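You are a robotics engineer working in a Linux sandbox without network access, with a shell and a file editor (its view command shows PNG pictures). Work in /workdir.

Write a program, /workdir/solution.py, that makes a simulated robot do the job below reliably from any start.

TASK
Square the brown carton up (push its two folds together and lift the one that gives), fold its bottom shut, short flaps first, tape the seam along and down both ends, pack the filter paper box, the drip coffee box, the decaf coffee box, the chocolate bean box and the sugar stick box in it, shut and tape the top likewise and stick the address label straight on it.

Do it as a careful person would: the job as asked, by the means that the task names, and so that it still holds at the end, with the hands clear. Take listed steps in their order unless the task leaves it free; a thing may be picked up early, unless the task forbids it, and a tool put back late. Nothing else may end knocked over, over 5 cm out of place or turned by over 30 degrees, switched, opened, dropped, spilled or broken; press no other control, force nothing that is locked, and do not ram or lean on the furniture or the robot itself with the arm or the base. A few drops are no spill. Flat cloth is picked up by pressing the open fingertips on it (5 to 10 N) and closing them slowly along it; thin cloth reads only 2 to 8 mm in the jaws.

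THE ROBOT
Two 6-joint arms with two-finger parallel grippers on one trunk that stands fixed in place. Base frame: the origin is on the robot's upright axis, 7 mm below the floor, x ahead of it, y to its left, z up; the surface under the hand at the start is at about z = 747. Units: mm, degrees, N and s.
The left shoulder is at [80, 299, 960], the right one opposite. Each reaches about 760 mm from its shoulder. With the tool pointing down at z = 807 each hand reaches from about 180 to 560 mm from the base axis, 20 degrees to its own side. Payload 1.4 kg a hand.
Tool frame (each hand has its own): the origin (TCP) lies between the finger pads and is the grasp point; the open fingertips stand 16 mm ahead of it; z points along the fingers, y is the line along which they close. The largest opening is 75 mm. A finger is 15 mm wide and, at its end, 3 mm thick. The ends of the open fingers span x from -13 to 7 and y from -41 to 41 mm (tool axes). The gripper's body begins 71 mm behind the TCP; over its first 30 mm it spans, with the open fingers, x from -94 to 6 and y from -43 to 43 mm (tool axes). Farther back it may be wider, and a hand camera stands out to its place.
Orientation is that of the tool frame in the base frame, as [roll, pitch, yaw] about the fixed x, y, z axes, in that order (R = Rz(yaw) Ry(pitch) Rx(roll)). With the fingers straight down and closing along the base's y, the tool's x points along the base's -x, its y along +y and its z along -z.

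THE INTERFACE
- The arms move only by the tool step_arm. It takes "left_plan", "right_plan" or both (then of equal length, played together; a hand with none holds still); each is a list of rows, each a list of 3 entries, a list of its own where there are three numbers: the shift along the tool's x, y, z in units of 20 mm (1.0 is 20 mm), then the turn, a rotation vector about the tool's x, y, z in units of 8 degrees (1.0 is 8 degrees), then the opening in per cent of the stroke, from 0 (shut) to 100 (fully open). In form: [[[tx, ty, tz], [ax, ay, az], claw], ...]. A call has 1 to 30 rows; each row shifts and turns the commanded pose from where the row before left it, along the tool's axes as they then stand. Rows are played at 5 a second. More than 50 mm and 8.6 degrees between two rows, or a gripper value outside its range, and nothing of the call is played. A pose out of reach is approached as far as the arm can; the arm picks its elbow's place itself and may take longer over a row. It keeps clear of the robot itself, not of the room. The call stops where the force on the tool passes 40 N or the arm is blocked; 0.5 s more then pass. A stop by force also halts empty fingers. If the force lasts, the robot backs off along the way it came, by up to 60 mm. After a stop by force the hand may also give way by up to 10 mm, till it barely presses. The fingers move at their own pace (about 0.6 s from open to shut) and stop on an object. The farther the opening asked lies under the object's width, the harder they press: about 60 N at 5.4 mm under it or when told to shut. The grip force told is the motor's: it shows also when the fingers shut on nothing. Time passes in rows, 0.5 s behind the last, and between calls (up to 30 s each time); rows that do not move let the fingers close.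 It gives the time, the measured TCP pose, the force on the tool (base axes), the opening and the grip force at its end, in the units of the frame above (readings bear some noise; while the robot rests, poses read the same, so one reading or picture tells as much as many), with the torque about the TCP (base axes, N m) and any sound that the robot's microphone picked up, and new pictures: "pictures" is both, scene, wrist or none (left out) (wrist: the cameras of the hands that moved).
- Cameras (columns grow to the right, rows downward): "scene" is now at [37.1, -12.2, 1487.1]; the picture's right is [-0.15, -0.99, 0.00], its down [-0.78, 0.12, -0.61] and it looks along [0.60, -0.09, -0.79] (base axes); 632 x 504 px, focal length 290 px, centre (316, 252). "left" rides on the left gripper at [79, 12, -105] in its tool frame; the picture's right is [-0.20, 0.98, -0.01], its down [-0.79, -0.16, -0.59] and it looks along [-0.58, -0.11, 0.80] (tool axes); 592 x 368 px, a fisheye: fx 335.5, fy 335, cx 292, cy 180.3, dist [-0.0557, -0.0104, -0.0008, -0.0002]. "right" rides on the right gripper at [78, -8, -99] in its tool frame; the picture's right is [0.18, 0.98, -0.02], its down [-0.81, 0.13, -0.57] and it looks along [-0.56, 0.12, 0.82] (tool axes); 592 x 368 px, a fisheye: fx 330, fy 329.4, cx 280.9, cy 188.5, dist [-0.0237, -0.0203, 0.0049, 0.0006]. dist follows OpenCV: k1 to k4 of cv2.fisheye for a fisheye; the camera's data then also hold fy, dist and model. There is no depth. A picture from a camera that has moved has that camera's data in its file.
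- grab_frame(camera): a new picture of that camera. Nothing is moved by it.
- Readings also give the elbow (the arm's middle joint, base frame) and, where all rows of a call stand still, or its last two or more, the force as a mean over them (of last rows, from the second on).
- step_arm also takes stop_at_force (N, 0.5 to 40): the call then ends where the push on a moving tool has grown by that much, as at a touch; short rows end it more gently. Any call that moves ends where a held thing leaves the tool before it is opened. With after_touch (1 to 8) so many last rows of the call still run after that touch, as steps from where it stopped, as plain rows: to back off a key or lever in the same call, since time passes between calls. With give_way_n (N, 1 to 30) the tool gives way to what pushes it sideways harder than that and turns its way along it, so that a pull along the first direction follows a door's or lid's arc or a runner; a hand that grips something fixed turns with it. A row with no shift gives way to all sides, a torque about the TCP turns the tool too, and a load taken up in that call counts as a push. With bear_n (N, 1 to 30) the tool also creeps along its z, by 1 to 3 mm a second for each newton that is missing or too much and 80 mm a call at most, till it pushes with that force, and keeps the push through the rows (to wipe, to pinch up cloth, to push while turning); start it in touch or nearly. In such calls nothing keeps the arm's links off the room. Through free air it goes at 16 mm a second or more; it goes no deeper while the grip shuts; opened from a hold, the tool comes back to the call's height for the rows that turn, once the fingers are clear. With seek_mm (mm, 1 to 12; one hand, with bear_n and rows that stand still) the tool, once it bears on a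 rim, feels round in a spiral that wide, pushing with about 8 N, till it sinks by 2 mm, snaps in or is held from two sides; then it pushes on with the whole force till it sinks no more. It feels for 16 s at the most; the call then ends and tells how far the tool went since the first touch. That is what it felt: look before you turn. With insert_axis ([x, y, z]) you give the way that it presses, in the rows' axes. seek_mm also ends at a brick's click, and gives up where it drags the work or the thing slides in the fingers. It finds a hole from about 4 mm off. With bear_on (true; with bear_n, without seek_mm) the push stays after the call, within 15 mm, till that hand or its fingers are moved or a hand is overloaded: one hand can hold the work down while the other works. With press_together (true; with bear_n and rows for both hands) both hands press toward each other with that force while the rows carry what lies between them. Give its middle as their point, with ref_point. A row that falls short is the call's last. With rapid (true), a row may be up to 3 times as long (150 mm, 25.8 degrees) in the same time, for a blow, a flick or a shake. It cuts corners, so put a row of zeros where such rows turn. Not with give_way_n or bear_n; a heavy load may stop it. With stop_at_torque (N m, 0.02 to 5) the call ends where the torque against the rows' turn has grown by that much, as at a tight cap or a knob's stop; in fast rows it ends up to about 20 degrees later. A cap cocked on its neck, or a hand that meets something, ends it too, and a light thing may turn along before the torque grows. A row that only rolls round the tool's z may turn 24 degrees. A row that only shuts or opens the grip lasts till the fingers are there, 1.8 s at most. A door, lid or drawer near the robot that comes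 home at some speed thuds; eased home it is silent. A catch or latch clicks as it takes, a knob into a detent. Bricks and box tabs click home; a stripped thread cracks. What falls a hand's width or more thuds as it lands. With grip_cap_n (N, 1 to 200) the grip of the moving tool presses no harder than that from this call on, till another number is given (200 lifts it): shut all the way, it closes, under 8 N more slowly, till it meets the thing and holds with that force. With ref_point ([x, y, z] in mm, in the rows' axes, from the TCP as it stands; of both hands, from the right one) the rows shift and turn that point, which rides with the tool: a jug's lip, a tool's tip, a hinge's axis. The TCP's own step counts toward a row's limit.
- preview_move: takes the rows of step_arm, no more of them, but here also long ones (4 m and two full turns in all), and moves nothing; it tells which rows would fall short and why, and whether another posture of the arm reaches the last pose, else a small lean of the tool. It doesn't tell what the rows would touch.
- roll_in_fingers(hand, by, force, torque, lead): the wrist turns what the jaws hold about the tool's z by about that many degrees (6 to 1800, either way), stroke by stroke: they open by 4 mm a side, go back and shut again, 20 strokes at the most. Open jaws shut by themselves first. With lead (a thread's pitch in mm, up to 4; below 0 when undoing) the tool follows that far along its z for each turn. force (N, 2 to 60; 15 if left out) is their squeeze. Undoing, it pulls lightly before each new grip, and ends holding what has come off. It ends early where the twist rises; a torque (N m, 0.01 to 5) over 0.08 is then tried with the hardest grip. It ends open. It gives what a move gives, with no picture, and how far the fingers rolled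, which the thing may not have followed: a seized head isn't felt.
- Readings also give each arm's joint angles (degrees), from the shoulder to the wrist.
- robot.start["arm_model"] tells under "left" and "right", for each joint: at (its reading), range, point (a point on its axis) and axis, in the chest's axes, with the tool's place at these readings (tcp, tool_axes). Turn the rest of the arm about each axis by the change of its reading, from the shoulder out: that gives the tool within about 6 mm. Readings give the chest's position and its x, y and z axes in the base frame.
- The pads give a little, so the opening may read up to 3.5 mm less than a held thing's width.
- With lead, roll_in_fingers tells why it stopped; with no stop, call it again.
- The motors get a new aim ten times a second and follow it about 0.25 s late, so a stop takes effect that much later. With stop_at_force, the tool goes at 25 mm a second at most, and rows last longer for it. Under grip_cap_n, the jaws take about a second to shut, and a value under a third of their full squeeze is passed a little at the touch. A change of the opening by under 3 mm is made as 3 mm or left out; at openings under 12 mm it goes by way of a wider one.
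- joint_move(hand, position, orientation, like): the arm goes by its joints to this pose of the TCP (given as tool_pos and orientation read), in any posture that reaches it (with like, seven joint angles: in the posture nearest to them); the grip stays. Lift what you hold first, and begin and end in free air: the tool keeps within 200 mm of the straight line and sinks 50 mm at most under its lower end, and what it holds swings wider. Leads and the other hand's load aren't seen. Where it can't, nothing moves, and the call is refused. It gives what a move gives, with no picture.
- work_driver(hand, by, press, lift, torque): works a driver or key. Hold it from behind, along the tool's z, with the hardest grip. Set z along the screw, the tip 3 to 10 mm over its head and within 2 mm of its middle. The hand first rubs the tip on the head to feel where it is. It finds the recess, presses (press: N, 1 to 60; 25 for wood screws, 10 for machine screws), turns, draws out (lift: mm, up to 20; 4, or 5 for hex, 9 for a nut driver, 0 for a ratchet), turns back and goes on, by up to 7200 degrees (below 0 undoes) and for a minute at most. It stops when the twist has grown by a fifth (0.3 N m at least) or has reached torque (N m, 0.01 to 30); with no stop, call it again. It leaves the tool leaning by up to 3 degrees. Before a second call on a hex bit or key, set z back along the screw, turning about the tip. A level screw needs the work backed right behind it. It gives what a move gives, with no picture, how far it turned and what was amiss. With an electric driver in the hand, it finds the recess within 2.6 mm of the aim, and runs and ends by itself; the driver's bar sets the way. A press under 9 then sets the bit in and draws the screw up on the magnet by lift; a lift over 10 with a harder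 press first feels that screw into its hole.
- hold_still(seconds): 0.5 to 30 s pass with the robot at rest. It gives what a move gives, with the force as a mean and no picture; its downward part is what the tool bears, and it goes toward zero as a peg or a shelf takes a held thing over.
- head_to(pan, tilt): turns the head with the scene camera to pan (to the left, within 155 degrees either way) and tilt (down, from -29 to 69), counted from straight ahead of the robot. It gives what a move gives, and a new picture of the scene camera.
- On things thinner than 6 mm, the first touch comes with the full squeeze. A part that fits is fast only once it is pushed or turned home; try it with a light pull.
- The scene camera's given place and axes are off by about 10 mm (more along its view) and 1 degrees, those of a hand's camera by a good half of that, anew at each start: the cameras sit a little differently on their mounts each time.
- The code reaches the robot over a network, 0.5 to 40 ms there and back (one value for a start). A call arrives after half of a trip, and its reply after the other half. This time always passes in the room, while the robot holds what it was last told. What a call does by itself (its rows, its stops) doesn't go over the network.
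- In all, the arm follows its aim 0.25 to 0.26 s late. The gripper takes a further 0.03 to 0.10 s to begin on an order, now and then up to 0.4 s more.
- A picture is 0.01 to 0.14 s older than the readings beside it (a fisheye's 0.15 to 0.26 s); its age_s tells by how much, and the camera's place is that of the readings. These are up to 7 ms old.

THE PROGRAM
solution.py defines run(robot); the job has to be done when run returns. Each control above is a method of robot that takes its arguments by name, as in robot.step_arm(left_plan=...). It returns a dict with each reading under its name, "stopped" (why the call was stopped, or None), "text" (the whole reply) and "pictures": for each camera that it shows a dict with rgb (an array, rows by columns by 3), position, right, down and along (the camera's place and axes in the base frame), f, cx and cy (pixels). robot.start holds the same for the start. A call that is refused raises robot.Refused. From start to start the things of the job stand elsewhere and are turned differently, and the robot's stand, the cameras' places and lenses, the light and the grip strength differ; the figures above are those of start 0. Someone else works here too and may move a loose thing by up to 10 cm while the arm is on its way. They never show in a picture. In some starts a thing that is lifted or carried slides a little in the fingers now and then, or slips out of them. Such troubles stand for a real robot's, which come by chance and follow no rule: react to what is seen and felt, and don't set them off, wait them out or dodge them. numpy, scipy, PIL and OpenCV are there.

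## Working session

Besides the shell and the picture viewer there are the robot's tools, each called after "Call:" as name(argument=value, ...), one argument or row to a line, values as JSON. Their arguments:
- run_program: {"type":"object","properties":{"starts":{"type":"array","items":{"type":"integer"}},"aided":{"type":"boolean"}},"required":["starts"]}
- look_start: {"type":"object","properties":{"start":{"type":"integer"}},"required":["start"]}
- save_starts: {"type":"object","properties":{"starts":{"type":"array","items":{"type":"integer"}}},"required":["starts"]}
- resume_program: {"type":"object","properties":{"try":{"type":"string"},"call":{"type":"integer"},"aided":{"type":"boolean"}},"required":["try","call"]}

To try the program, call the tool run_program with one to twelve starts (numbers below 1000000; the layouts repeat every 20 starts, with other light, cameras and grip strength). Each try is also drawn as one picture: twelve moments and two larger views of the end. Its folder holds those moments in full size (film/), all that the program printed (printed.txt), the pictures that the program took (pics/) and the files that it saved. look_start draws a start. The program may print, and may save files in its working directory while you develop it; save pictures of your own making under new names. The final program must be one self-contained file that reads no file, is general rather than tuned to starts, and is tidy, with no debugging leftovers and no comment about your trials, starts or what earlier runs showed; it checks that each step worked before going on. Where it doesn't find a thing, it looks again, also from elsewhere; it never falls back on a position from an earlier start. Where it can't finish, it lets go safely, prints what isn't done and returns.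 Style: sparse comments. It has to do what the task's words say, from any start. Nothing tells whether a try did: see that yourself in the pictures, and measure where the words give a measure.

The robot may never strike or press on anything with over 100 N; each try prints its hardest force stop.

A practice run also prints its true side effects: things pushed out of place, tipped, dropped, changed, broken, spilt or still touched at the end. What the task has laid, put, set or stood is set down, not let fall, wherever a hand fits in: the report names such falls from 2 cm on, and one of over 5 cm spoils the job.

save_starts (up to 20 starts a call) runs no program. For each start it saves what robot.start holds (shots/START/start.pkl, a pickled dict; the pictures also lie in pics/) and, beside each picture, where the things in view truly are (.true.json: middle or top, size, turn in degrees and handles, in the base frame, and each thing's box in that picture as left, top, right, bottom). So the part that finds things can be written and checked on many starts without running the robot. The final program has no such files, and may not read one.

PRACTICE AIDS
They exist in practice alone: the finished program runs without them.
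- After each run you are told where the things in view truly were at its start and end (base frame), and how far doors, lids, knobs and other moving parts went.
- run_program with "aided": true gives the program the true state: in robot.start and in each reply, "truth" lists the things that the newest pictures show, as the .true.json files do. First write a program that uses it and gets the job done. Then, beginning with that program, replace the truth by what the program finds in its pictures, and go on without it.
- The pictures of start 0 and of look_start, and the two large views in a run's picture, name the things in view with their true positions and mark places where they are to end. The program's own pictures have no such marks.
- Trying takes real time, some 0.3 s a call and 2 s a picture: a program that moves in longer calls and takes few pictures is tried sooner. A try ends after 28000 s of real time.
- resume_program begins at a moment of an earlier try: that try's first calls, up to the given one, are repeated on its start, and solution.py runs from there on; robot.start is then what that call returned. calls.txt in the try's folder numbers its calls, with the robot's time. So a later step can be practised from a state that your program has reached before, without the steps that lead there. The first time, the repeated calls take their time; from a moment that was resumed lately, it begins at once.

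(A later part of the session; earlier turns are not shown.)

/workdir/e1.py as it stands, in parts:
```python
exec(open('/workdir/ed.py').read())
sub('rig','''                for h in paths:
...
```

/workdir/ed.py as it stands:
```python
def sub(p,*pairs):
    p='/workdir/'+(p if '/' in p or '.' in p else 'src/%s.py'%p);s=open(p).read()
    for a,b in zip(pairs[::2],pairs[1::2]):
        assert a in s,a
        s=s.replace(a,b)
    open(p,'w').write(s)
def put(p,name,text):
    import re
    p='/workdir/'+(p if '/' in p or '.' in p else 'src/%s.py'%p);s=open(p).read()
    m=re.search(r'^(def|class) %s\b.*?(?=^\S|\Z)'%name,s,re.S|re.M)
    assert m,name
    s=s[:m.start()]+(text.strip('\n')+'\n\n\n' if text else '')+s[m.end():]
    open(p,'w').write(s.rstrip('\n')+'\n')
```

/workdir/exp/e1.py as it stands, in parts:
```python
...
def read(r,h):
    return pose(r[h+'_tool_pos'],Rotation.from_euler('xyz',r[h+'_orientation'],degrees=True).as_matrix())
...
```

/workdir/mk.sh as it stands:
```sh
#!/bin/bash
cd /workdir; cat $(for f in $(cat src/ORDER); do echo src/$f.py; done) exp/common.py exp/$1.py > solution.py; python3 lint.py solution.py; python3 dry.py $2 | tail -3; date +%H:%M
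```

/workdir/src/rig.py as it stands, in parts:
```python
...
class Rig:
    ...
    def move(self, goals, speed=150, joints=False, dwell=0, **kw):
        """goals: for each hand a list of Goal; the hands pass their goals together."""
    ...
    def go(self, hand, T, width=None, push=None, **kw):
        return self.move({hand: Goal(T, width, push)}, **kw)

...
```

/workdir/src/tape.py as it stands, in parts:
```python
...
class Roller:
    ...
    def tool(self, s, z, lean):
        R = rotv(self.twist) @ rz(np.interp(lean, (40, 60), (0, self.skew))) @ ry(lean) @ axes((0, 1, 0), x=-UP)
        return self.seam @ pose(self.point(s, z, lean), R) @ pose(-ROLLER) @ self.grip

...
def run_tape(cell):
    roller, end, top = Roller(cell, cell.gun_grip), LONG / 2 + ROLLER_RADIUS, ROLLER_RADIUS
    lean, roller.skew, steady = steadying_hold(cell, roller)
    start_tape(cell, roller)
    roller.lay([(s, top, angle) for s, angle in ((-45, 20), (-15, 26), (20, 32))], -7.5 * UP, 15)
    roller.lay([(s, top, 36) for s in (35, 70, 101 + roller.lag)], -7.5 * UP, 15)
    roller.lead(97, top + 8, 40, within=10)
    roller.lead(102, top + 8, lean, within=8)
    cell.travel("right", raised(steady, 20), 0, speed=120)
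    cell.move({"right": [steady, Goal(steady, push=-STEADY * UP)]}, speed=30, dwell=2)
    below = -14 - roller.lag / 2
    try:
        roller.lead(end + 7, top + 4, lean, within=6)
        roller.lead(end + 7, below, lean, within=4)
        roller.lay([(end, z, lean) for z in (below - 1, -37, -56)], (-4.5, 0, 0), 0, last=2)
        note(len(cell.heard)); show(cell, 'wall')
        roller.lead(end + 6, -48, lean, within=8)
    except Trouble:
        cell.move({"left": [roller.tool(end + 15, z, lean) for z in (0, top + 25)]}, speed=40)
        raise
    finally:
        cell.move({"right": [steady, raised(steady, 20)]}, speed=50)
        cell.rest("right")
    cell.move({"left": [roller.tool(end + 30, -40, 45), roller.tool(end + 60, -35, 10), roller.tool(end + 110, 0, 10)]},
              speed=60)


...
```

View /workdir/v/a.png

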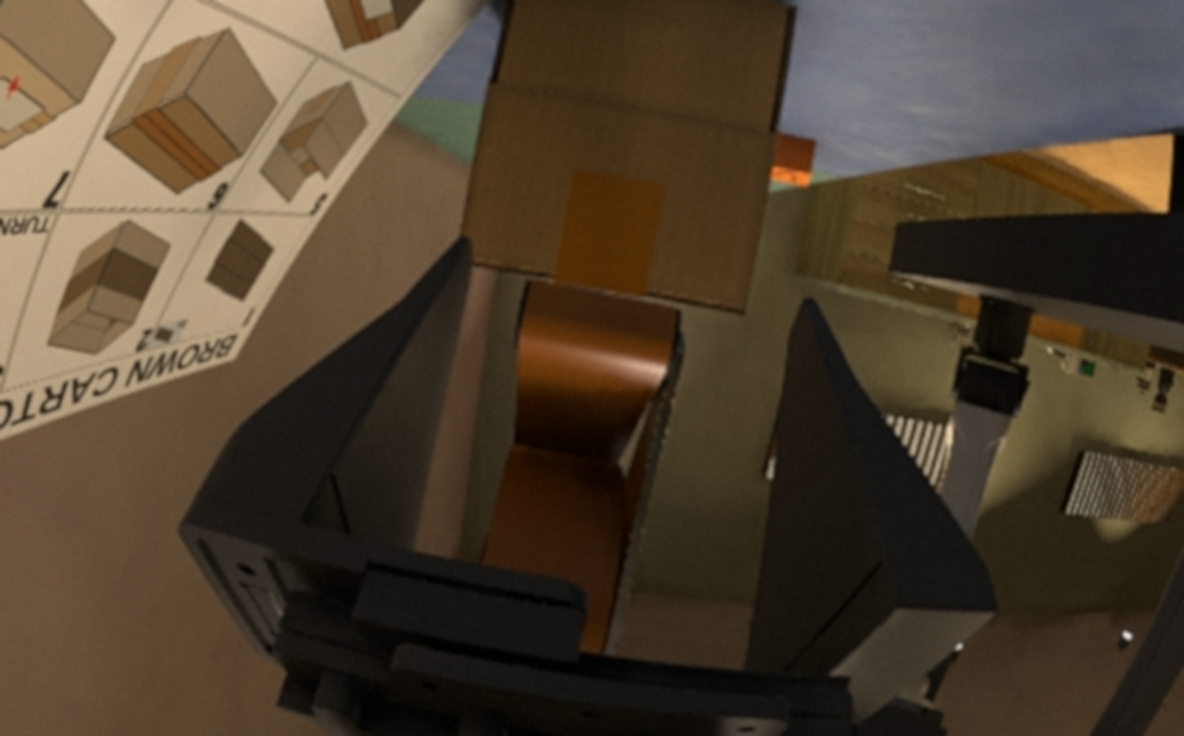

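```bash
cd /workdir; python3 - <<'EOF'
exec(open('/workdir/ed.py').read())
sub('tape','''        cell.move({"left": [roller.tool(end + 15, z, lean) for z in (0, top + 25)]}, speed=40)
''','''        cell.go("left", roller.tool(end + 10, top + 4, lean), speed=40)
''','below = -14 - roller.lag','below = -15 - roller.lag')
EOF
grep -n "tape gun middle" -o runs/094_start810/*.txt | head; cat src/fold.py
```

```text
SQUARED_AT = (410, 90, 8)
CREASE = (10, 20, 26, 30, 34, 38, 44, 52, 62, 75)


def squaring_stage(flat, v, angle, force=0, off=0, dip=None):
    """Fingertips at the two folds when the carton has opened by angle; the right fold is the one that rises."""
    shift = v[0] * np.interp(angle, (30, 90), (0, 1))
    left = vec(v[1], LONG / 2 - 1.5 + shift + off, np.interp(angle, (20, 45, 75), (0, 4, 10)))
    right = vec(v[1], shift - LONG / 2 - off, 1) + rx(-angle) @ vec(0, -150, 0)
    push = force * flat[:3, :3] @ (unit(left - right) if dip is None else rx(-dip)[:, 1])
    leans = (rx(-35) @ ry(-v[2]) @ rz(v[3]),
             rx(np.interp(angle, (20, 90), (-18, v[4]))) @ ry(-np.interp(angle, (30, 135), v[5:7])) @ rz(v[7]))
    return {h: Goal(flat @ tip(p, R @ DOWN), 0, f) for h, p, R, f in zip(HANDS, (left, right), leans, (-push * (1, 1, 0), push))}


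def squaring_plan(cell, flat):
    solids, fist, others = cell.solids("carton", "table"), hand_balls(0), cell.solids("carton", "table", "trunk")
    usual = vec(np.clip(SQUARED_AT[1] - flat[1, 3], -130, 0), 0, 10, 0, -35, 15, 25, 0)

    def score(v):
        stages = [squaring_stage(flat, v, 0, off=13)] + [squaring_stage(flat, v, a) for a in (45, 90, 136)]
        poses = [(h, s[h].T) for s in stages[:3] for h in HANDS] + [("right", stages[3]["right"].T)]
        poses += [(h, raised(stages[0][h].T, 50)) for h in HANDS]
        value = min([15, cell.apart(stages[2])] + [ease(h, T, fist, solids) for h, T in poses])
        value = min(value, others.room(Carton(flat @ pose((0, v[0], 0))).block.balls(60)) - 20)
        return value - np.dot(np.abs(v - usual), (0.01, 0.08, 0.04, 0.02, 0.06, 0.04, 0.04, 0.04))

    return search(score, (-200, -25, -5, -30, -35, -5, 5, -30), (40, 25, 35, 30, -15, 35, 50, 30), 14.9, 40, [usual])


def squaring_spot(cell):
    """A place for the flat carton with room for a hand between it and the tape gun, turned to suit the right arm."""
    places = (spot(cell, *SQUARED_AT) @ pose((0, y, 0), rz((y - 20) / 12)) for y in range(20, 200, 10))
    return best_of(places, lambda flat: Solids(cell.blocks["gun"]).room(flat_block(flat).balls(20)), 55)


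def dragging_touch(cell, hand, places):
    balls, solids = hand_balls(40)[8:], cell.solids("carton")
    usual = vec(0, 110 * side(hand) - 75, -20 * side(hand), 10)

    def touch(v):
        return tip((*v[:2], 11), slant(v[2], v[3], v[2])) @ pose((-7, 0, 0))

    def score(v):
        poses = [raised(P @ touch(v), z) for P in places for z in (0, 30)]
        return min([20, cell.inland(poses[0][:3, 3]) - 10] + [ease(hand, T, balls, solids) for T in poses]) - np.abs(v - usual).sum() / 30

    return touch(search(score, usual - (110, 40, 40, 5), usual + (110, 60, 40, 35), 19, 60, [usual])[1])


def drag_flat(cell, goal, force=8):
    start = cell.flat
    touches = {h: dragging_touch(cell, h, (start, goal)) for h in HANDS}

    def stage(share, z=0, press=0, pull=0):
        return {h: Goal(raised(blend(start, goal, share) @ H, z), 40, pull * unit((goal @ H - start @ H)[:3, 3]) - press * UP)
                for h, H in touches.items()}

    for h in HANDS:
        cell.travel(h, stage(0, 30)[h].T, 40)
    confirm_carton(cell)
    together(cell, [stage(0), stage(0, 0, force)] + [stage(s, 0, force, 0.3 * force) for s in (0, 0.25, 0.5, 0.75, 1)], speed=45, dwell=2)
    show(cell, 'dragged')
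    together(cell, [stage(1, 0, force), stage(1), stage(1, 30)], speed=60)
    cell.flat, cell.blocks["carton"] = goal, [flat_block(goal)]


def square_up(cell):
    flat = cell.flat
    value, v = squaring_plan(cell, flat)
    note('square', round(value), v.round())
    if value < -3:
        raise Trouble("the hands cannot get at the carton's folds")
    start = squaring_stage(flat, v, 0, off=13)
    for h in HANDS:
        cell.travel(h, raised(start[h].T, 50), 0)
    confirm_carton(cell)
    cell.settle(*HANDS)
    cell.move({h: [g.T, Goal(g.T, push=-3 * UP)] for h, g in start.items()}, speed=60, dwell=2)
    floor = {h: cell.at(h)[2, 3] - start[h].T[2, 3] + (h == "right") for h in HANDS}

    def stage(*a, **kw):
        goals = squaring_stage(flat, v, *a, **kw)
        for h in HANDS:
            goals[h].T = raised(goals[h].T, floor[h])
        return goals

    def span_after(*steps):
        together(cell, [stage(*a) for a in steps], speed=35, dwell=2)
        show(cell, 'open')
        return gap(*(cell.at(h) @ pose((0, 0, 16)) for h in HANDS))[0]

    shut = span_after((0, 0), (0, 7), (10, 9), (10, 12))
    for force in (16, 21) * cell.loosened + (27, 31, 35):
        span_after((10, force))
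        if span_after((15, 0.85 * force), (22, min(20, 0.8 * force)), (30, min(15, 0.75 * force))) < shut - 7:
            cell.loosened = True
            break
    else:
        together(cell, [stage(*a) for a in ((10, 9), (0, 7), (0, 0), (0, 0, 13))], speed=35)
        raise Trouble("the carton does not open")
    together(cell, [stage(*a) for a in ((45, 10), (60, 7), (75, 5), (90, 4))], speed=40)
    cell.move({"right": stage(95, 7, dip=72)["right"]}, dwell=2)
    cell.move({"left": [stage(90, off=3)["left"], raised(stage(90, off=30)["left"].T, 50)]}, speed=60)
    set_carton(cell, Carton(flat @ pose((0, v[0], 0))))
    cell.rest("left")
    cell.move({"right": [stage(*a, dip=75)["right"] for a in ((110, 6), (120, 5), (130, 4.5), (136, 4))]}, speed=40, dwell=50)
    show(cell, 'over', 'right')
    back = [stage(*a, dip=75)["right"] for a in ((125, 2), (110, 1), (100, 0))]
    cell.move({"right": back + [raised(back[-1].T, 35)]}, speed=40)


def spring(angle):
    """The force that it takes to fold a long flap this far; it eases once the crease has broken."""
    return np.interp(angle, (0, 10, 20, 30, 45, 75, 90), (0, 3, 4.5, 6, 6, 5, 6))


def flap_stroke(cell, hand, bearing, touch, width, style, last, usual, low, high, beside=()):
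    """A function that gives the goal for pushing a flap at some angle; style(v, angle) turns the hand."""
    hinge, solids, balls = cell.carton.hinge(bearing), cell.solids("carton"), hand_balls(width)

    def goal(v, angle, force=0):
        face = hinge @ pose((0, 0, 0), ry(-angle))
        return Goal(tip(apply(face, touch), cell.carton.place[:3, :3] @ style(v, angle)), width, -force * face[:3, 0])

    def score(v):
        room = [ease(hand, goal(v, a).T, balls, solids) for a in np.linspace(-25, last, 5)]
        room += [cell.apart({hand: goal(v, a, spring(a)), other(hand): mate}) + 10 for a, mate in beside]
        return min(25, *room) - np.abs(v - usual).sum() / 10

    value, v = search(score, low, high, 24.9, 20, [usual])
    note('flap', bearing, round(value), v.round())
    if value < 0:
        raise Trouble("the %s hand cannot get at the carton's flap" % hand)
    return lambda *a: goal(v, *a)


def short_stroke(cell, hand, last):
    """While the carton is loose, the hands push a little toward its sharp corners, against its spring."""
    def style(v, angle):
        tilt, lean = np.interp(angle, (45, 110, 170), (81, 35, 12)), np.interp(angle, (35, 110), v[:2])
        return rx(-side(hand) * tilt) @ ry(-lean) @ axes(-UP, x=(0, side(hand), 0)) @ rz(v[2])

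    touch = (6, 11 * (cell.carton.flaps[0, 0] < 45), 55)
    return flap_stroke(cell, hand, 90 * side(hand), touch, 0, style, last, (16, 12, 0), (5, -5, -20), (21, 14, 20))


def long_strokes(cell):
    """The right hand's two fingertips keep the carton from turning; they are level enough not to skid."""
    def near(v, angle):
        return ry(-np.interp(angle, (60, 90), v)) @ DOWN

    def far(v, angle):
        return ry(np.interp(angle, (0, 90), v[:2])) @ axes(rx(-v[2]) @ -UP, x=(0, 1, 0)) @ rz(v[3])

    right = flap_stroke(cell, "right", 180, (3, 5, 58), 70, near, 92, (80, 60), (77, 40), (82, 70))
    beside = [(a, right(b, spring(b))) for a, b in ((-18, -18), (25, 25), (70, 92), (92, 92))]
    return right, flap_stroke(cell, "left", 0, (5, 0, 58), 0, far, 92, (-8, 15, 50, 0), (-10, -5, 30, -30), (5, 20, 60, 30), beside)


def push_flaps(cell, strokes, *steps, **kw):
    cell.move({h: [stroke(*step) for step in steps] for h, stroke in strokes.items()}, **kw)


def fold_short_flaps(cell, last):
    strokes = {h: short_stroke(cell, h, last) for h in HANDS}
    for h in HANDS:
        cell.travel(h, strokes[h](-22).T, 0)
    confirm_carton(cell)
    cell.settle(*HANDS)
    push_flaps(cell, strokes, (0,), *[(a, min(5, 1 + a / 25)) for a in np.linspace(15, last, 9)], speed=45, dwell=25)
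    show(cell, 'short')
    folded = all(gap(cell.at(h), cell.aim(h))[0] < 22 for h in HANDS)
    push_flaps(cell, strokes, (last - 20, 2), *[(a,) for a in np.linspace(last - 45, -25, 5)], speed=70)
    cell.carton.flaps[cell.carton.turns // 2, 0] = min(90, 0.58 * last)
    cell.rest()
    see_carton(cell)
    return folded


def crease(cell, strokes, angles, steady=lambda push: {}):
    """Folds long flaps step by step, pushing harder where a fingertip lags, lest it slide down to the hinge."""
    extra, hinge = {h: np.zeros(3) for h in strokes}, cell.carton.place[:3, 1]
    for angle in angles:
        extra = {h: 0.7 * force for h, force in extra.items()}
        for _ in range(5):
            goals = {h: stroke(angle, spring(angle)) for h, stroke in strokes.items()}
            goals = {h: Goal(g.T, g.width, g.push[:3] + extra[h]) for h, g in goals.items()}
            cell.move({**goals, **steady(sum(g.push[:3] for g in goals.values()) * (1, 1, 0))}, speed=40, dwell=1)
            lags = {h: np.cross(hinge, np.cross((g.T - cell.at(h))[:3, 3], hinge)) for h, g in goals.items()}
            show(cell, '>a%d x%s lag[]' % (angle, np.ravel([e[::2] for e in extra.values()])))
            extra = {h: np.clip(extra[h] + 0.12 * (lags[h] - np.clip(lags[h], -3, 3)), -4, 4) for h in strokes}
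            if max(map(np.linalg.norm, lags.values())) < 8:
                break


def tuck_short_flaps(cell, near):
    """The short flaps spring up: the left hand's sloping edge holds both down till the near long flap covers them."""
    rim, solids, fist = cell.carton.rim, cell.solids("carton"), hand_balls(0)

    def sole(v, z):
        return rim @ pose((np.interp(z, (48, 66), (26, 12)), 0, z), rz(v[0]) @ ry(-v[1])) @ tip((0, -58, 0), axes(rx(-38.3) @ -UP, x=(0, -1, 0)))

    v = search(lambda v: min([20] + [ease("left", sole(v, z), fist, solids) for z in (0, 95)]) - np.abs(v).sum() / 4,
               (-12, -5), (12, 8), 19.9, 20, [(0, 0)])[1]
    cell.travel("left", sole(v, 95), 0)
    confirm_carton(cell)
    cell.settle(*HANDS)
    cell.move({"left": [sole(v, 66), sole(v, 48), Goal(sole(v, 20), push=-3 * UP), Goal(sole(v, -3), push=-9 * UP)]}, speed=40, dwell=2)
    show(cell, 'sole')
    if cell.at("left")[2, 3] > cell.aim("left")[2, 3] + 12:
        cell.move({"left": [sole(v, 48), sole(v, 95)]}, speed=30)
        raise Trouble("the short flaps do not go down")
    cell.move({"right": near(0)}, speed=40)
    crease(cell, {"right": near}, (10, 20, 27, 33, 42, 50), lambda push: {"left": Goal(sole(v, -3), push=-9 * UP - 0.6 * push)})
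    show(cell, 'near50')
    cell.move({"right": near(32, 2.5), "left": Goal(sole(v, -3), push=-6 * UP)}, speed=40)
    cell.go("left", sole(v, 95), speed=60)
    show(cell, 'out')


def reach_long_flaps(cell):
    near, far = long_strokes(cell)
    for h, stroke in (("right", near), ("left", far)):
        cell.travel(h, stroke(-18).T, stroke(-18).width)
    confirm_carton(cell)
    cell.settle(*HANDS)
    cell.move({"right": near(0), "left": far(0)}, speed=40)
    return near, far


def press_long_flaps(cell, near, far):
    """The far flap may snap out from under its fingertip, which then goes back over its edge and starts afresh."""
    end = cell.carton.turns // 2
    for _ in range(3):
        if cell.creased[end]:
            crease(cell, {"left": far}, CREASE, lambda push: {"right": Goal(near(92).T, push=-12 * UP - 0.8 * push)})
        cell.move({"right": near(92, 7), "left": far(92, 7)}, dwell=30)
        show(cell, 'long')
        down = {h: np.all(np.abs(cell.at(h) - cell.aim(h))[:3, 3] < (19, 19, 8)) for h in HANDS}
        cell.creased[end] = down["right"]
        if down["left"] or not down["right"]:
            break
        cell.move({"left": [raised(cell.at("left"), 80), raised(far(-18).T, 35), far(-18), far(0)]}, speed=50)
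    push_flaps(cell, {"right": near, "left": far}, (70, 2), (45,), (15,), (-18,), speed=70)
    if not all(down.values()):
        raise Trouble("the long flaps do not fold")
    cell.carton.flaps[end, 1] = 55
    set_carton(cell, cell.carton)


def crease_bottom(cell):
    if cell.carton.flaps[0, 0] < 45:
        fold_short_flaps(cell, 45)
        if abs(cell.carton.shear) > 15:
            raise Trouble("the carton has gone askew")
        for _ in range(3):
            folded = fold_short_flaps(cell, 170)
            to_bench(cell, FOLDING)
            if folded:
                break
    near, far = reach_long_flaps(cell)
    crease(cell, {"right": near, "left": far}, CREASE)
    return near, far


def crease_top(cell):
    fold_short_flaps(cell, 102)
    near, far = long_strokes(cell)
    cell.travel("right", near(-18).T, near(-18).width)
    tuck_short_flaps(cell, near)
    cell.travel("left", far(-18).T, 0)
    show(cell, 'near')
    cell.move({"left": far(0)}, speed=40)
    crease(cell, {"left": far, "right": lambda angle, force: near(30 + 0.7 * angle, force)}, CREASE)
    show(cell, 'both')
    return near, far


def fold_flaps(cell):
    to_bench(cell, FOLDING)
    end = cell.carton.turns // 2
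    if cell.creased[end]:
        near, far = reach_long_flaps(cell)
        push_flaps(cell, {"right": near}, (25,), (50, 1), (70, 3), (92, 7), speed=40)
    else:
        near, far = (crease_bottom, crease_top)[end](cell)
    press_long_flaps(cell, near, far)
```

```bash
cd /workdir; ./mk.sh full 1003; cat stands.py | head -30; ls shots | wc -l
```

```text
STEP 11 END call 453
STEP 11 END call 453
dry ok
21:52
import glob,json,pickle,sys,collections,numpy as np
R=collections.defaultdict(list)
for d in glob.glob('shots/*'):
    s=int(d[6:]);K={t['name']:t for c in ('scene','left','right') for t in json.load(open(f'{d}/pics/000_{c}.true.json'))['things']}
    st=pickle.load(open(d+'/start.pkl','rb'));k=K.get('brown carton inside')
    if k is None: R[s%20].append((s,None,None,None));continue
    R[s%20].append((s,tuple(int(round(x,-1)) for x in k['top'][:2])+(round(k['yaw']),),round(k['top'][2]),np.round(st['right_tool_pos']).astype(int).tolist()))
for l in sorted(R):
    if len(sys.argv)>1 and str(l) not in sys.argv[1:]: continue
    g=collections.defaultdict(list)
    for s,p,z,r in sorted(R[l],key=lambda r:r[2] or 0): g[p].append(f'{s}:{z}' if len(sys.argv)>1 else str((z or 800)-800))
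    print(l,' | '.join(f'{p} {" ".join(v)}' for p,v in g.items()))
160
```

Call:
run_program(
  starts=[812,813,814,815,816,817,818,819,820,822,823,824],
  aided=true,
)

```text
start 812: the program ran to its end; ended at 1665 s after 919 calls; force stops 1, the hardest at 40 N; side effects: none; picture: runs/096_start812/film.png
truly, at the start (base frame, mm): brown carton middle [280.0, 79.0, 745.0], turned -79.0 degrees; filter paper box middle [360.0, 432.0, 757.0], turned 28.0 degrees; brown carton inside top [236.0, 70.0, 822.0], turned -79.0 degrees; drip coffee box middle [377.0, 313.0, 763.0], turned -94.0 degrees; decaf coffee box middle [478.0, 166.0, 763.0], turned 111.0 degrees; chocolate bean box middle [286.0, 245.0, 760.0], turned -6.0 degrees; sugar stick box middle [580.0, 259.0, 758.0], turned -60.0 degrees; address label middle [305.0, -480.0, 818.0], turned -111.0 degrees; brown carton back wall middle [310.0, -68.0, 754.0], turned to 178.0 degrees (shut 90.0, open 0.0); brown carton back bottom flap middle [223.0, -86.0, 754.0], turned to 0.0 degrees (shut 90.0, open 0.0); brown carton front bottom flap middle [193.0, 61.0, 745.0], turned to 0.0 degrees (shut 90.0, open 0.0); brown carton back top flap middle [397.0, -51.0, 754.0], turned to 0.0 degrees (shut 90.0, open 0.0); brown carton left wall middle [273.0, 113.0, 751.0], turned to 2.0 degrees (shut 90.0, open 0.0); brown carton left bottom flap middle [190.0, 96.0, 751.0], turned to 0.0 degrees (shut 90.0, open 0.0); brown carton front top flap middle [367.0, 96.0, 745.0], turned to 0.0 degrees (shut 90.0, open 0.0); brown carton left top flap middle [356.0, 130.0, 751.0], turned to 0.0 degrees (shut 90.0, open 0.0)
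truly, at the end (base frame, mm): brown carton middle [564.0, 99.0, 795.0], turned -93.0 degrees; address label middle [461.0, 99.0, 848.0], turned -3.0 degrees; label feeder middle [336.0, -492.0, 781.0], turned -111.0 degrees; red tape gun middle [382.0, -290.0, 772.0], turned -11.0 degrees; slate coaster middle [361.0, 719.0, 747.0], turned -28.0 degrees; roast sample tin middle [292.0, -781.0, 774.0], turned -94.0 degrees; brown carton left wall middle [492.0, 216.0, 795.0], turned to 91.1 degrees (shut 90.0, open 0.0); brown carton left top flap middle [490.0, 178.0, 842.0], turned to 89.9 degrees (shut 90.0, open 0.0); roast sample tin middle [287.0, -856.0, 774.0], turned -94.0 degrees
truly, parts that move: brown carton back wall turns from 90 (shut) to 0 (open) degrees: 178 at the start, 45 to 178 on the way, 88.9 at the end; brown carton back bottom flap turns from 90 (shut) to 0 (open) degrees: 0 at the start, -1.8 to 90.9 on the way, 90 at the end; brown carton front bottom flap turns from 90 (shut) to 0 (open) degrees: 0 at the start, -4.4 to 90.7 on the way, 90 at the end; brown carton back top flap turns from 90 (shut) to 0 (open) degrees: 0 at the start, 0 to 90.3 on the way, 90.2 at the end; brown carton left wall turns from 90 (shut) to 0 (open) degrees: 2 at the start, 2 to 108.1 on the way, 91.1 at the end; brown carton left bottom flap turns from 90 (shut) to 0 (open) degrees: 0 at the start, 0 to 164.2 on the way, 89.9 at the end; brown carton front top flap turns from 90 (shut) to 0 (open) degrees: 0 at the start, -0.4 to 90.3 on the way, 90.2 at the end; brown carton left top flap turns from 90 (shut) to 0 (open) degrees: 0 at the start, 0 to 110.2 on the way, 89.9 at the end
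Trouble: stopped in row 7 (left hand): the force on the tool passed its limit at 40 N (the readings are from after the stop); the commanded pose is now the measured one.

start 813: the program ran to its end; ended at 1621 s after 901 calls; force stops 0; side effects: none; picture: runs/096_start813/film.png
truly, at the start (base frame, mm): brown carton middle [428.0, 175.0, 736.0], turned -72.0 degrees; filter paper box middle [425.0, 499.0, 748.0], turned -152.0 degrees; brown carton inside top [385.0, 161.0, 813.0], turned -72.0 degrees; drip coffee box middle [292.0, 434.0, 754.0], turned -10.0 degrees; decaf coffee box middle [433.0, 380.0, 754.0], turned 36.0 degrees; chocolate bean box middle [568.0, 323.0, 751.0], turned 143.0 degrees; sugar stick box middle [235.0, 265.0, 749.0], turned 68.0 degrees; address label middle [380.0, -372.0, 809.0], turned -72.0 degrees; brown carton back bottom flap middle [390.0, 5.0, 745.0], turned to 0.0 degrees (shut 90.0, open 0.0); brown carton front bottom flap middle [343.0, 148.0, 736.0], turned to 0.0 degrees (shut 90.0, open 0.0); brown carton left bottom flap middle [336.0, 182.0, 743.0], turned to 0.0 degrees (shut 90.0, open 0.0); brown carton left wall middle [417.0, 208.0, 743.0], turned to 2.0 degrees (shut 90.0, open 0.0); brown carton back wall middle [474.0, 33.0, 745.0], turned to 178.0 degrees (shut 90.0, open 0.0); brown carton left top flap middle [498.0, 235.0, 743.0], turned to 0.0 degrees (shut 90.0, open 0.0); brown carton front top flap middle [512.0, 203.0, 736.0], turned to 0.0 degrees (shut 90.0, open 0.0); red tape gun middle [466.0, -186.0, 763.0], turned 15.0 degrees
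truly, at the end (base frame, mm): brown carton middle [567.0, 100.0, 787.0], turned -93.0 degrees; address label middle [463.0, 99.0, 839.0], turned -3.0 degrees; label feeder middle [412.0, -362.0, 772.0], turned -72.0 degrees; roast sample tin middle [416.0, -670.0, 765.0], turned -86.0 degrees; roast sample tin middle [421.0, -745.0, 765.0], turned -86.0 degrees; brown carton left wall middle [495.0, 217.0, 787.0], turned to 91.2 degrees (shut 90.0, open 0.0); riser knob middle [506.0, -660.0, 743.0], turned -86.0 degrees; brown carton left top flap middle [493.0, 179.0, 834.0], turned to 90.0 degrees (shut 90.0, open 0.0); slate coaster middle [364.0, 815.0, 738.0], turned -13.0 degrees
truly, parts that move: brown carton back bottom flap turns from 90 (shut) to 0 (open) degrees: 0 at the start, -1.4 to 90.9 on the way, 90 at the end; brown carton front bottom flap turns from 90 (shut) to 0 (open) degrees: 0 at the start, -4.3 to 90.8 on the way, 90 at the end; brown carton left bottom flap turns from 90 (shut) to 0 (open) degrees: 0 at the start, 0 to 165.6 on the way, 89.9 at the end; brown carton left wall turns from 90 (shut) to 0 (open) degrees: 2 at the start, 2 to 135 on the way, 91.2 at the end; brown carton back wall turns from 90 (shut) to 0 (open) degrees: 178 at the start, 45 to 178 on the way, 88.8 at the end; brown carton left top flap turns from 90 (shut) to 0 (open) degrees: 0 at the start, 0 to 111.3 on the way, 90 at the end; brown carton front top flap turns from 90 (shut) to 0 (open) degrees: 0 at the start, 0 to 90.3 on the way, 90.2 at the end; brown carton back top flap turns from 90 (shut) to 0 (open) degrees: 0 at the start, -0.1 to 90.3 on the way, 90.3 at the end
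Trouble: the filter paper box is not where it was.

start 814: the program ran to its end; ended at 940 s after 459 calls; force stops 0; side effects: none; picture: runs/096_start814/film.png
truly, at the start (base frame, mm): brown carton middle [522.0, 124.0, 741.0], turned -91.0 degrees; filter paper box middle [623.0, 397.0, 753.0], turned -27.0 degrees; brown carton inside top [477.0, 124.0, 817.0], turned -91.0 degrees; drip coffee box middle [528.0, 298.0, 759.0], turned -19.0 degrees; decaf coffee box middle [510.0, 453.0, 759.0], turned -164.0 degrees; chocolate bean box middle [700.0, 189.0, 756.0], turned 25.0 degrees; sugar stick box middle [405.0, 401.0, 754.0], turned 147.0 degrees; address label middle [482.0, -361.0, 814.0], turned -91.0 degrees; brown carton back bottom flap middle [431.0, -25.0, 750.0], turned to 0.0 degrees (shut 90.0, open 0.0); brown carton right bottom flap middle [434.0, -60.0, 743.0], turned to -0.0 degrees (shut 90.0, open 0.0); brown carton front bottom flap middle [433.0, 125.0, 741.0], turned to 0.0 degrees (shut 90.0, open 0.0); brown carton left bottom flap middle [438.0, 160.0, 747.0], turned to 0.0 degrees (shut 90.0, open 0.0); brown carton back wall middle [519.0, -26.0, 750.0], turned to 178.0 degrees (shut 90.0, open 0.0); brown carton left wall middle [523.0, 159.0, 747.0], turned to 2.0 degrees (shut 90.0, open 0.0); brown carton back top flap middle [608.0, -28.0, 750.0], turned to 0.0 degrees (shut 90.0, open 0.0); red tape gun middle [553.0, -222.0, 768.0], turned 9.0 degrees
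truly, at the end (base frame, mm): brown carton middle [535.0, 128.0, 791.0], turned -93.0 degrees; filter paper box middle [607.0, 312.0, 753.0], turned 9.0 degrees; drip coffee box middle [452.0, 525.0, 759.0], turned 15.0 degrees; decaf coffee box middle [510.0, 453.0, 759.0], turned -164.0 degrees; chocolate bean box middle [512.0, 366.0, 756.0], turned 31.0 degrees; sugar stick box middle [405.0, 401.0, 754.0], turned 147.0 degrees; address label middle [482.0, -361.0, 814.0], turned -91.0 degrees; brown carton left top flap middle [463.0, 245.0, 876.0], turned to 1.5 degrees (shut 90.0, open 0.0); label feeder middle [515.0, -361.0, 776.0], turned -91.0 degrees; roast sample tin middle [473.0, -700.0, 770.0], turned -91.0 degrees; brown carton back top flap middle [382.0, 141.0, 880.0], turned to 0.9 degrees (shut 90.0, open 0.0); brown carton left wall middle [463.0, 246.0, 791.0], turned to 92.3 degrees (shut 90.0, open 0.0); brown carton back wall middle [381.0, 141.0, 791.0], turned to 87.7 degrees (shut 90.0, open 0.0); roast sample tin middle [471.0, -775.0, 770.0], turned -91.0 degrees
truly, parts that move: brown carton back bottom flap turns from 90 (shut) to 0 (open) degrees: 0 at the start, -1.9 to 90.6 on the way, 90.4 at the end; brown carton right bottom flap turns from 90 (shut) to 0 (open) degrees: -0 at the start, -0 to 168.4 on the way, 98.4 at the end; brown carton front bottom flap turns from 90 (shut) to 0 (open) degrees: 0 at the start, -2.2 to 90.6 on the way, 90.5 at the end; brown carton left bottom flap turns from 90 (shut) to 0 (open) degrees: 0 at the start, 0 to 162.8 on the way, 93.9 at the end; brown carton back wall turns from 90 (shut) to 0 (open) degrees: 178 at the start, 45 to 178 on the way, 87.7 at the end; brown carton left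 wall turns from 90 (shut) to 0 (open) degrees: 2 at the start, 2 to 135 on the way, 92.3 at the end; brown carton back top flap turns from 90 (shut) to 0 (open) degrees: 0 at the start, 0 to 1 on the way, 0.9 at the end; brown carton left top flap turns from 90 (shut) to 0 (open) degrees: 0 at the start, 0 to 1.7 on the way, 1.5 at the end
Trouble: the filter paper box does not lie so that it can be packed.
Trouble: the filter paper box does not lie so that it can be packed.
Trouble: the filter paper box does not lie so that it can be packed.
Trouble: the filter paper box does not lie so that it can be packed.
Trouble: the filter paper box does not lie so that it can be packed.

start 815: the program ran to its end; ended at 1688 s after 916 calls; force stops 0; side effects: none; picture: runs/096_start815/film.png
truly, at the start (base frame, mm): brown carton middle [404.0, 87.0, 739.0], turned -77.0 degrees; filter paper box middle [512.0, 452.0, 751.0], turned -61.0 degrees; brown carton inside top [360.0, 77.0, 815.0], turned -77.0 degrees; drip coffee box middle [732.0, 356.0, 757.0], turned -79.0 degrees; decaf coffee box middle [548.0, 263.0, 757.0], turned 20.0 degrees; chocolate bean box middle [644.0, 258.0, 754.0], turned 92.0 degrees; sugar stick box middle [351.0, 238.0, 752.0], turned 174.0 degrees; address label middle [441.0, -405.0, 812.0], turned -101.0 degrees; brown carton back bottom flap middle [351.0, -79.0, 748.0], turned to 0.0 degrees (shut 90.0, open 0.0); brown carton front bottom flap middle [317.0, 67.0, 739.0], turned to 0.0 degrees (shut 90.0, open 0.0); brown carton left bottom flap middle [313.0, 102.0, 745.0], turned to 0.0 degrees (shut 90.0, open 0.0); brown carton left wall middle [396.0, 121.0, 745.0], turned to 2.0 degrees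 (shut 90.0, open 0.0); brown carton back wall middle [438.0, -59.0, 748.0], turned to 178.0 degrees (shut 90.0, open 0.0); brown carton left top flap middle [479.0, 140.0, 745.0], turned to 0.0 degrees (shut 90.0, open 0.0); brown carton front top flap middle [490.0, 107.0, 739.0], turned to 0.0 degrees (shut 90.0, open 0.0); brown carton back top flap middle [524.0, -39.0, 748.0], turned to 0.0 degrees (shut 90.0, open 0.0)
truly, at the end (base frame, mm): brown carton middle [564.0, 97.0, 789.0], turned -93.0 degrees; address label middle [461.0, 98.0, 842.0], turned -3.0 degrees; label feeder middle [474.0, -411.0, 774.0], turned -101.0 degrees; roast sample tin middle [452.0, -718.0, 768.0], turned -90.0 degrees; brown carton left wall middle [493.0, 215.0, 789.0], turned to 91.2 degrees (shut 90.0, open 0.0); brown carton left top flap middle [490.0, 177.0, 836.0], turned to 90.0 degrees (shut 90.0, open 0.0)
truly, parts that move: brown carton back bottom flap turns from 90 (shut) to 0 (open) degrees: 0 at the start, -1.4 to 90.6 on the way, 90.1 at the end; brown carton front bottom flap turns from 90 (shut) to 0 (open) degrees: 0 at the start, -4.7 to 90.6 on the way, 90.1 at the end; brown carton left bottom flap turns from 90 (shut) to 0 (open) degrees: 0 at the start, 0 to 166.1 on the way, 89.9 at the end; brown carton left wall turns from 90 (shut) to 0 (open) degrees: 2 at the start, 2 to 135 on the way, 91.2 at the end; brown carton back wall turns from 90 (shut) to 0 (open) degrees: 178 at the start, 45 to 178 on the way, 88.8 at the end; brown carton left top flap turns from 90 (shut) to 0 (open) degrees: 0 at the start, 0 to 111 on the way, 90 at the end; brown carton front top flap turns from 90 (shut) to 0 (open) degrees: 0 at the start, -0.3 to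 90.3 on the way, 90.2 at the end; brown carton back top flap turns from 90 (shut) to 0 (open) degrees: 0 at the start, 0 to 90.3 on the way, 90.3 at the end

start 816: the program ran to its end; ended at 1738 s after 967 calls; force stops 0; side effects: none; picture: runs/096_start816/film.png
truly, at the start (base frame, mm): filter paper box middle [467.0, 252.0, 748.0], turned -142.0 degrees; brown carton inside top [470.0, 82.0, 812.0], turned -101.0 degrees; drip coffee box middle [695.0, 86.0, 754.0], turned -82.0 degrees; decaf coffee box middle [611.0, 336.0, 754.0], turned 14.0 degrees; chocolate bean box middle [472.0, 468.0, 751.0], turned -146.0 degrees; sugar stick box middle [672.0, 237.0, 749.0], turned 15.0 degrees; address label middle [592.0, -439.0, 809.0], turned -75.0 degrees; brown carton back bottom flap middle [399.0, -57.0, 745.0], turned to 0.0 degrees (shut 90.0, open 0.0); brown carton front bottom flap middle [426.0, 90.0, 736.0], turned to 0.0 degrees (shut 90.0, open 0.0); brown carton back wall middle [486.0, -73.0, 745.0], turned to 178.0 degrees (shut 90.0, open 0.0); brown carton left bottom flap middle [436.0, 124.0, 742.0], turned to 0.0 degrees (shut 90.0, open 0.0); brown carton left wall middle [520.0, 109.0, 742.0], turned to 2.0 degrees (shut 90.0, open 0.0); brown carton back top flap middle [574.0, -90.0, 745.0], turned to 0.0 degrees (shut 90.0, open 0.0); red tape gun middle [492.0, -253.0, 763.0], turned -7.0 degrees; brown carton front top flap middle [601.0, 58.0, 736.0], turned to 0.0 degrees (shut 90.0, open 0.0); brown carton left top flap middle [603.0, 93.0, 742.0], turned to 0.0 degrees (shut 90.0, open 0.0)
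truly, at the end (base frame, mm): brown carton middle [566.0, 102.0, 786.0], turned -93.0 degrees; address label middle [460.0, 101.0, 839.0], turned -4.0 degrees; roast sample tin middle [471.0, -737.0, 765.0], turned -90.0 degrees; red tape gun middle [496.0, -249.0, 763.0], turned -4.0 degrees
truly, parts that move: brown carton back bottom flap turns from 90 (shut) to 0 (open) degrees: 0 at the start, -1.4 to 90.8 on the way, 90 at the end; brown carton front bottom flap turns from 90 (shut) to 0 (open) degrees: 0 at the start, -4.6 to 90.7 on the way, 90 at the end; brown carton back wall turns from 90 (shut) to 0 (open) degrees: 178 at the start, 45 to 178 on the way, 89 at the end; brown carton left bottom flap turns from 90 (shut) to 0 (open) degrees: 0 at the start, 0 to 163.4 on the way, 89.9 at the end; brown carton left wall turns from 90 (shut) to 0 (open) degrees: 2 at the start, 2 to 135 on the way, 91 at the end; brown carton back top flap turns from 90 (shut) to 0 (open) degrees: 0 at the start, 0 to 90.3 on the way, 90.3 at the end; brown carton front top flap turns from 90 (shut) to 0 (open) degrees: 0 at the start, -0.4 to 90.3 on the way, 90.2 at the end; brown carton left top flap turns from 90 (shut) to 0 (open) degrees: 0 at the start, 0 to 110.8 on the way, 90 at the end
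Trouble: the decaf coffee box is not where it was.
Trouble: stopped in row 9 (left hand): the held thing left the tool; the commanded pose is now the measured one.

start 817: the program ran to its end; ended at 1591 s after 869 calls; force stops 0; side effects: none; picture: runs/096_start817/film.png
truly, at the start (base frame, mm): brown carton middle [359.0, 160.0, 735.0], turned -91.0 degrees; filter paper box middle [316.0, 493.0, 747.0], turned -42.0 degrees; brown carton inside top [314.0, 160.0, 811.0], turned -91.0 degrees; drip coffee box middle [563.0, 357.0, 753.0], turned -92.0 degrees; decaf coffee box middle [559.0, 493.0, 753.0], turned -62.0 degrees; chocolate bean box middle [406.0, 351.0, 750.0], turned 61.0 degrees; sugar stick box middle [265.0, 384.0, 748.0], turned 64.0 degrees; address label middle [473.0, -351.0, 808.0], turned -102.0 degrees; brown carton back bottom flap middle [269.0, 11.0, 744.0], turned to 0.0 degrees (shut 90.0, open 0.0); brown carton back wall middle [358.0, 10.0, 744.0], turned to 178.0 degrees (shut 90.0, open 0.0); brown carton front bottom flap middle [270.0, 160.0, 735.0], turned to 0.0 degrees (shut 90.0, open 0.0); brown carton back top flap middle [446.0, 9.0, 744.0], turned to 0.0 degrees (shut 90.0, open 0.0); brown carton left bottom flap middle [274.0, 196.0, 741.0], turned to 0.0 degrees (shut 90.0, open 0.0); brown carton left wall middle [359.0, 195.0, 741.0], turned to 2.0 degrees (shut 90.0, open 0.0); brown carton front top flap middle [448.0, 159.0, 735.0], turned to 0.0 degrees (shut 90.0, open 0.0); brown carton left top flap middle [444.0, 194.0, 741.0], turned to 0.0 degrees (shut 90.0, open 0.0)
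truly, at the end (base frame, mm): brown carton middle [565.0, 100.0, 785.0], turned -92.0 degrees; address label middle [462.0, 98.0, 838.0], turned -2.0 degrees; roast sample tin middle [384.0, -679.0, 764.0], turned -89.0 degrees; label feeder middle [505.0, -359.0, 770.0], turned -102.0 degrees; roast sample tin middle [386.0, -754.0, 764.0], turned -89.0 degrees; riser knob middle [474.0, -673.0, 742.0], turned -89.0 degrees; riser knob middle [475.0, -726.0, 742.0], turned -89.0 degrees; brown carton left wall middle [492.0, 216.0, 785.0], turned to 91.2 degrees (shut 90.0, open 0.0); brown carton left top flap middle [489.0, 178.0, 832.0], turned to 90.0 degrees (shut 90.0, open 0.0)
truly, parts that move: brown carton back bottom flap turns from 90 (shut) to 0 (open) degrees: 0 at the start, -1.4 to 90.6 on the way, 90.1 at the end; brown carton back wall turns from 90 (shut) to 0 (open) degrees: 178 at the start, 45 to 178 on the way, 88.8 at the end; brown carton front bottom flap turns from 90 (shut) to 0 (open) degrees: 0 at the start, -4.1 to 90.6 on the way, 90.1 at the end; brown carton back top flap turns from 90 (shut) to 0 (open) degrees: 0 at the start, 0 to 90.3 on the way, 90.3 at the end; brown carton left bottom flap turns from 90 (shut) to 0 (open) degrees: 0 at the start, 0 to 166.8 on the way, 89.9 at the end; brown carton left wall turns from 90 (shut) to 0 (open) degrees: 2 at the start, 2 to 135 on the way, 91.2 at the end; brown carton front top flap turns from 90 (shut) to 0 (open) degrees: 0 at the start, -0.2 to 90.3 on the way, 90.2 at the end; brown carton left top flap turns from 90 (shut) to 0 (open) degrees: 0 at the start, 0 to 111.8 on the way, 90 at the end

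start 818: the program ran to its end; ended at 1616 s after 885 calls; force stops 0; side effects: none; picture: runs/096_start818/film.png
truly, at the start (base frame, mm): filter paper box middle [270.0, 292.0, 760.0], turned -4.0 degrees; brown carton inside top [389.0, 108.0, 824.0], turned -99.0 degrees; drip coffee box middle [602.0, 326.0, 766.0], turned -34.0 degrees; decaf coffee box middle [404.0, 416.0, 766.0], turned -22.0 degrees; chocolate bean box middle [243.0, 151.0, 763.0], turned -4.0 degrees; sugar stick box middle [464.0, 303.0, 761.0], turned 2.0 degrees; address label middle [332.0, -408.0, 821.0], turned -88.0 degrees; brown carton back bottom flap middle [322.0, -33.0, 757.0], turned to 0.0 degrees (shut 90.0, open 0.0); brown carton back wall middle [409.0, -47.0, 757.0], turned to 178.0 degrees (shut 90.0, open 0.0); brown carton front bottom flap middle [345.0, 115.0, 747.0], turned to 0.0 degrees (shut 90.0, open 0.0); brown carton left bottom flap middle [355.0, 149.0, 754.0], turned to 0.0 degrees (shut 90.0, open 0.0); brown carton left wall middle [439.0, 136.0, 754.0], turned to 2.0 degrees (shut 90.0, open 0.0); brown carton back top flap middle [497.0, -61.0, 757.0], turned to 0.0 degrees (shut 90.0, open 0.0); red tape gun middle [346.0, -264.0, 775.0], turned 20.0 degrees; brown carton front top flap middle [521.0, 87.0, 747.0], turned to 0.0 degrees (shut 90.0, open 0.0); brown carton left top flap middle [523.0, 122.0, 754.0], turned to 0.0 degrees (shut 90.0, open 0.0)
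truly, at the end (base frame, mm): brown carton middle [566.0, 95.0, 798.0], turned -95.0 degrees; label feeder middle [365.0, -407.0, 783.0], turned -88.0 degrees; roast sample tin middle [331.0, -721.0, 777.0], turned -90.0 degrees; red tape gun middle [359.0, -259.0, 775.0], turned 21.0 degrees; slate coaster middle [295.0, 764.0, 750.0], turned 31.0 degrees; riser knob middle [421.0, -716.0, 755.0], turned -90.0 degrees; roast sample tin middle [332.0, -796.0, 777.0], turned -90.0 degrees; size sign middle [478.0, 722.0, 781.0], turned -44.0 degrees; riser post middle [506.0, -723.0, 807.0], turned -90.0 degrees; brown carton left wall middle [498.0, 213.0, 798.0], turned to 90.0 degrees (shut 90.0, open 0.0); brown carton left top flap middle [495.0, 175.0, 845.0], turned to 90.0 degrees (shut 90.0, open 0.0); riser post middle [506.0, -771.0, 807.0], turned -90.0 degrees
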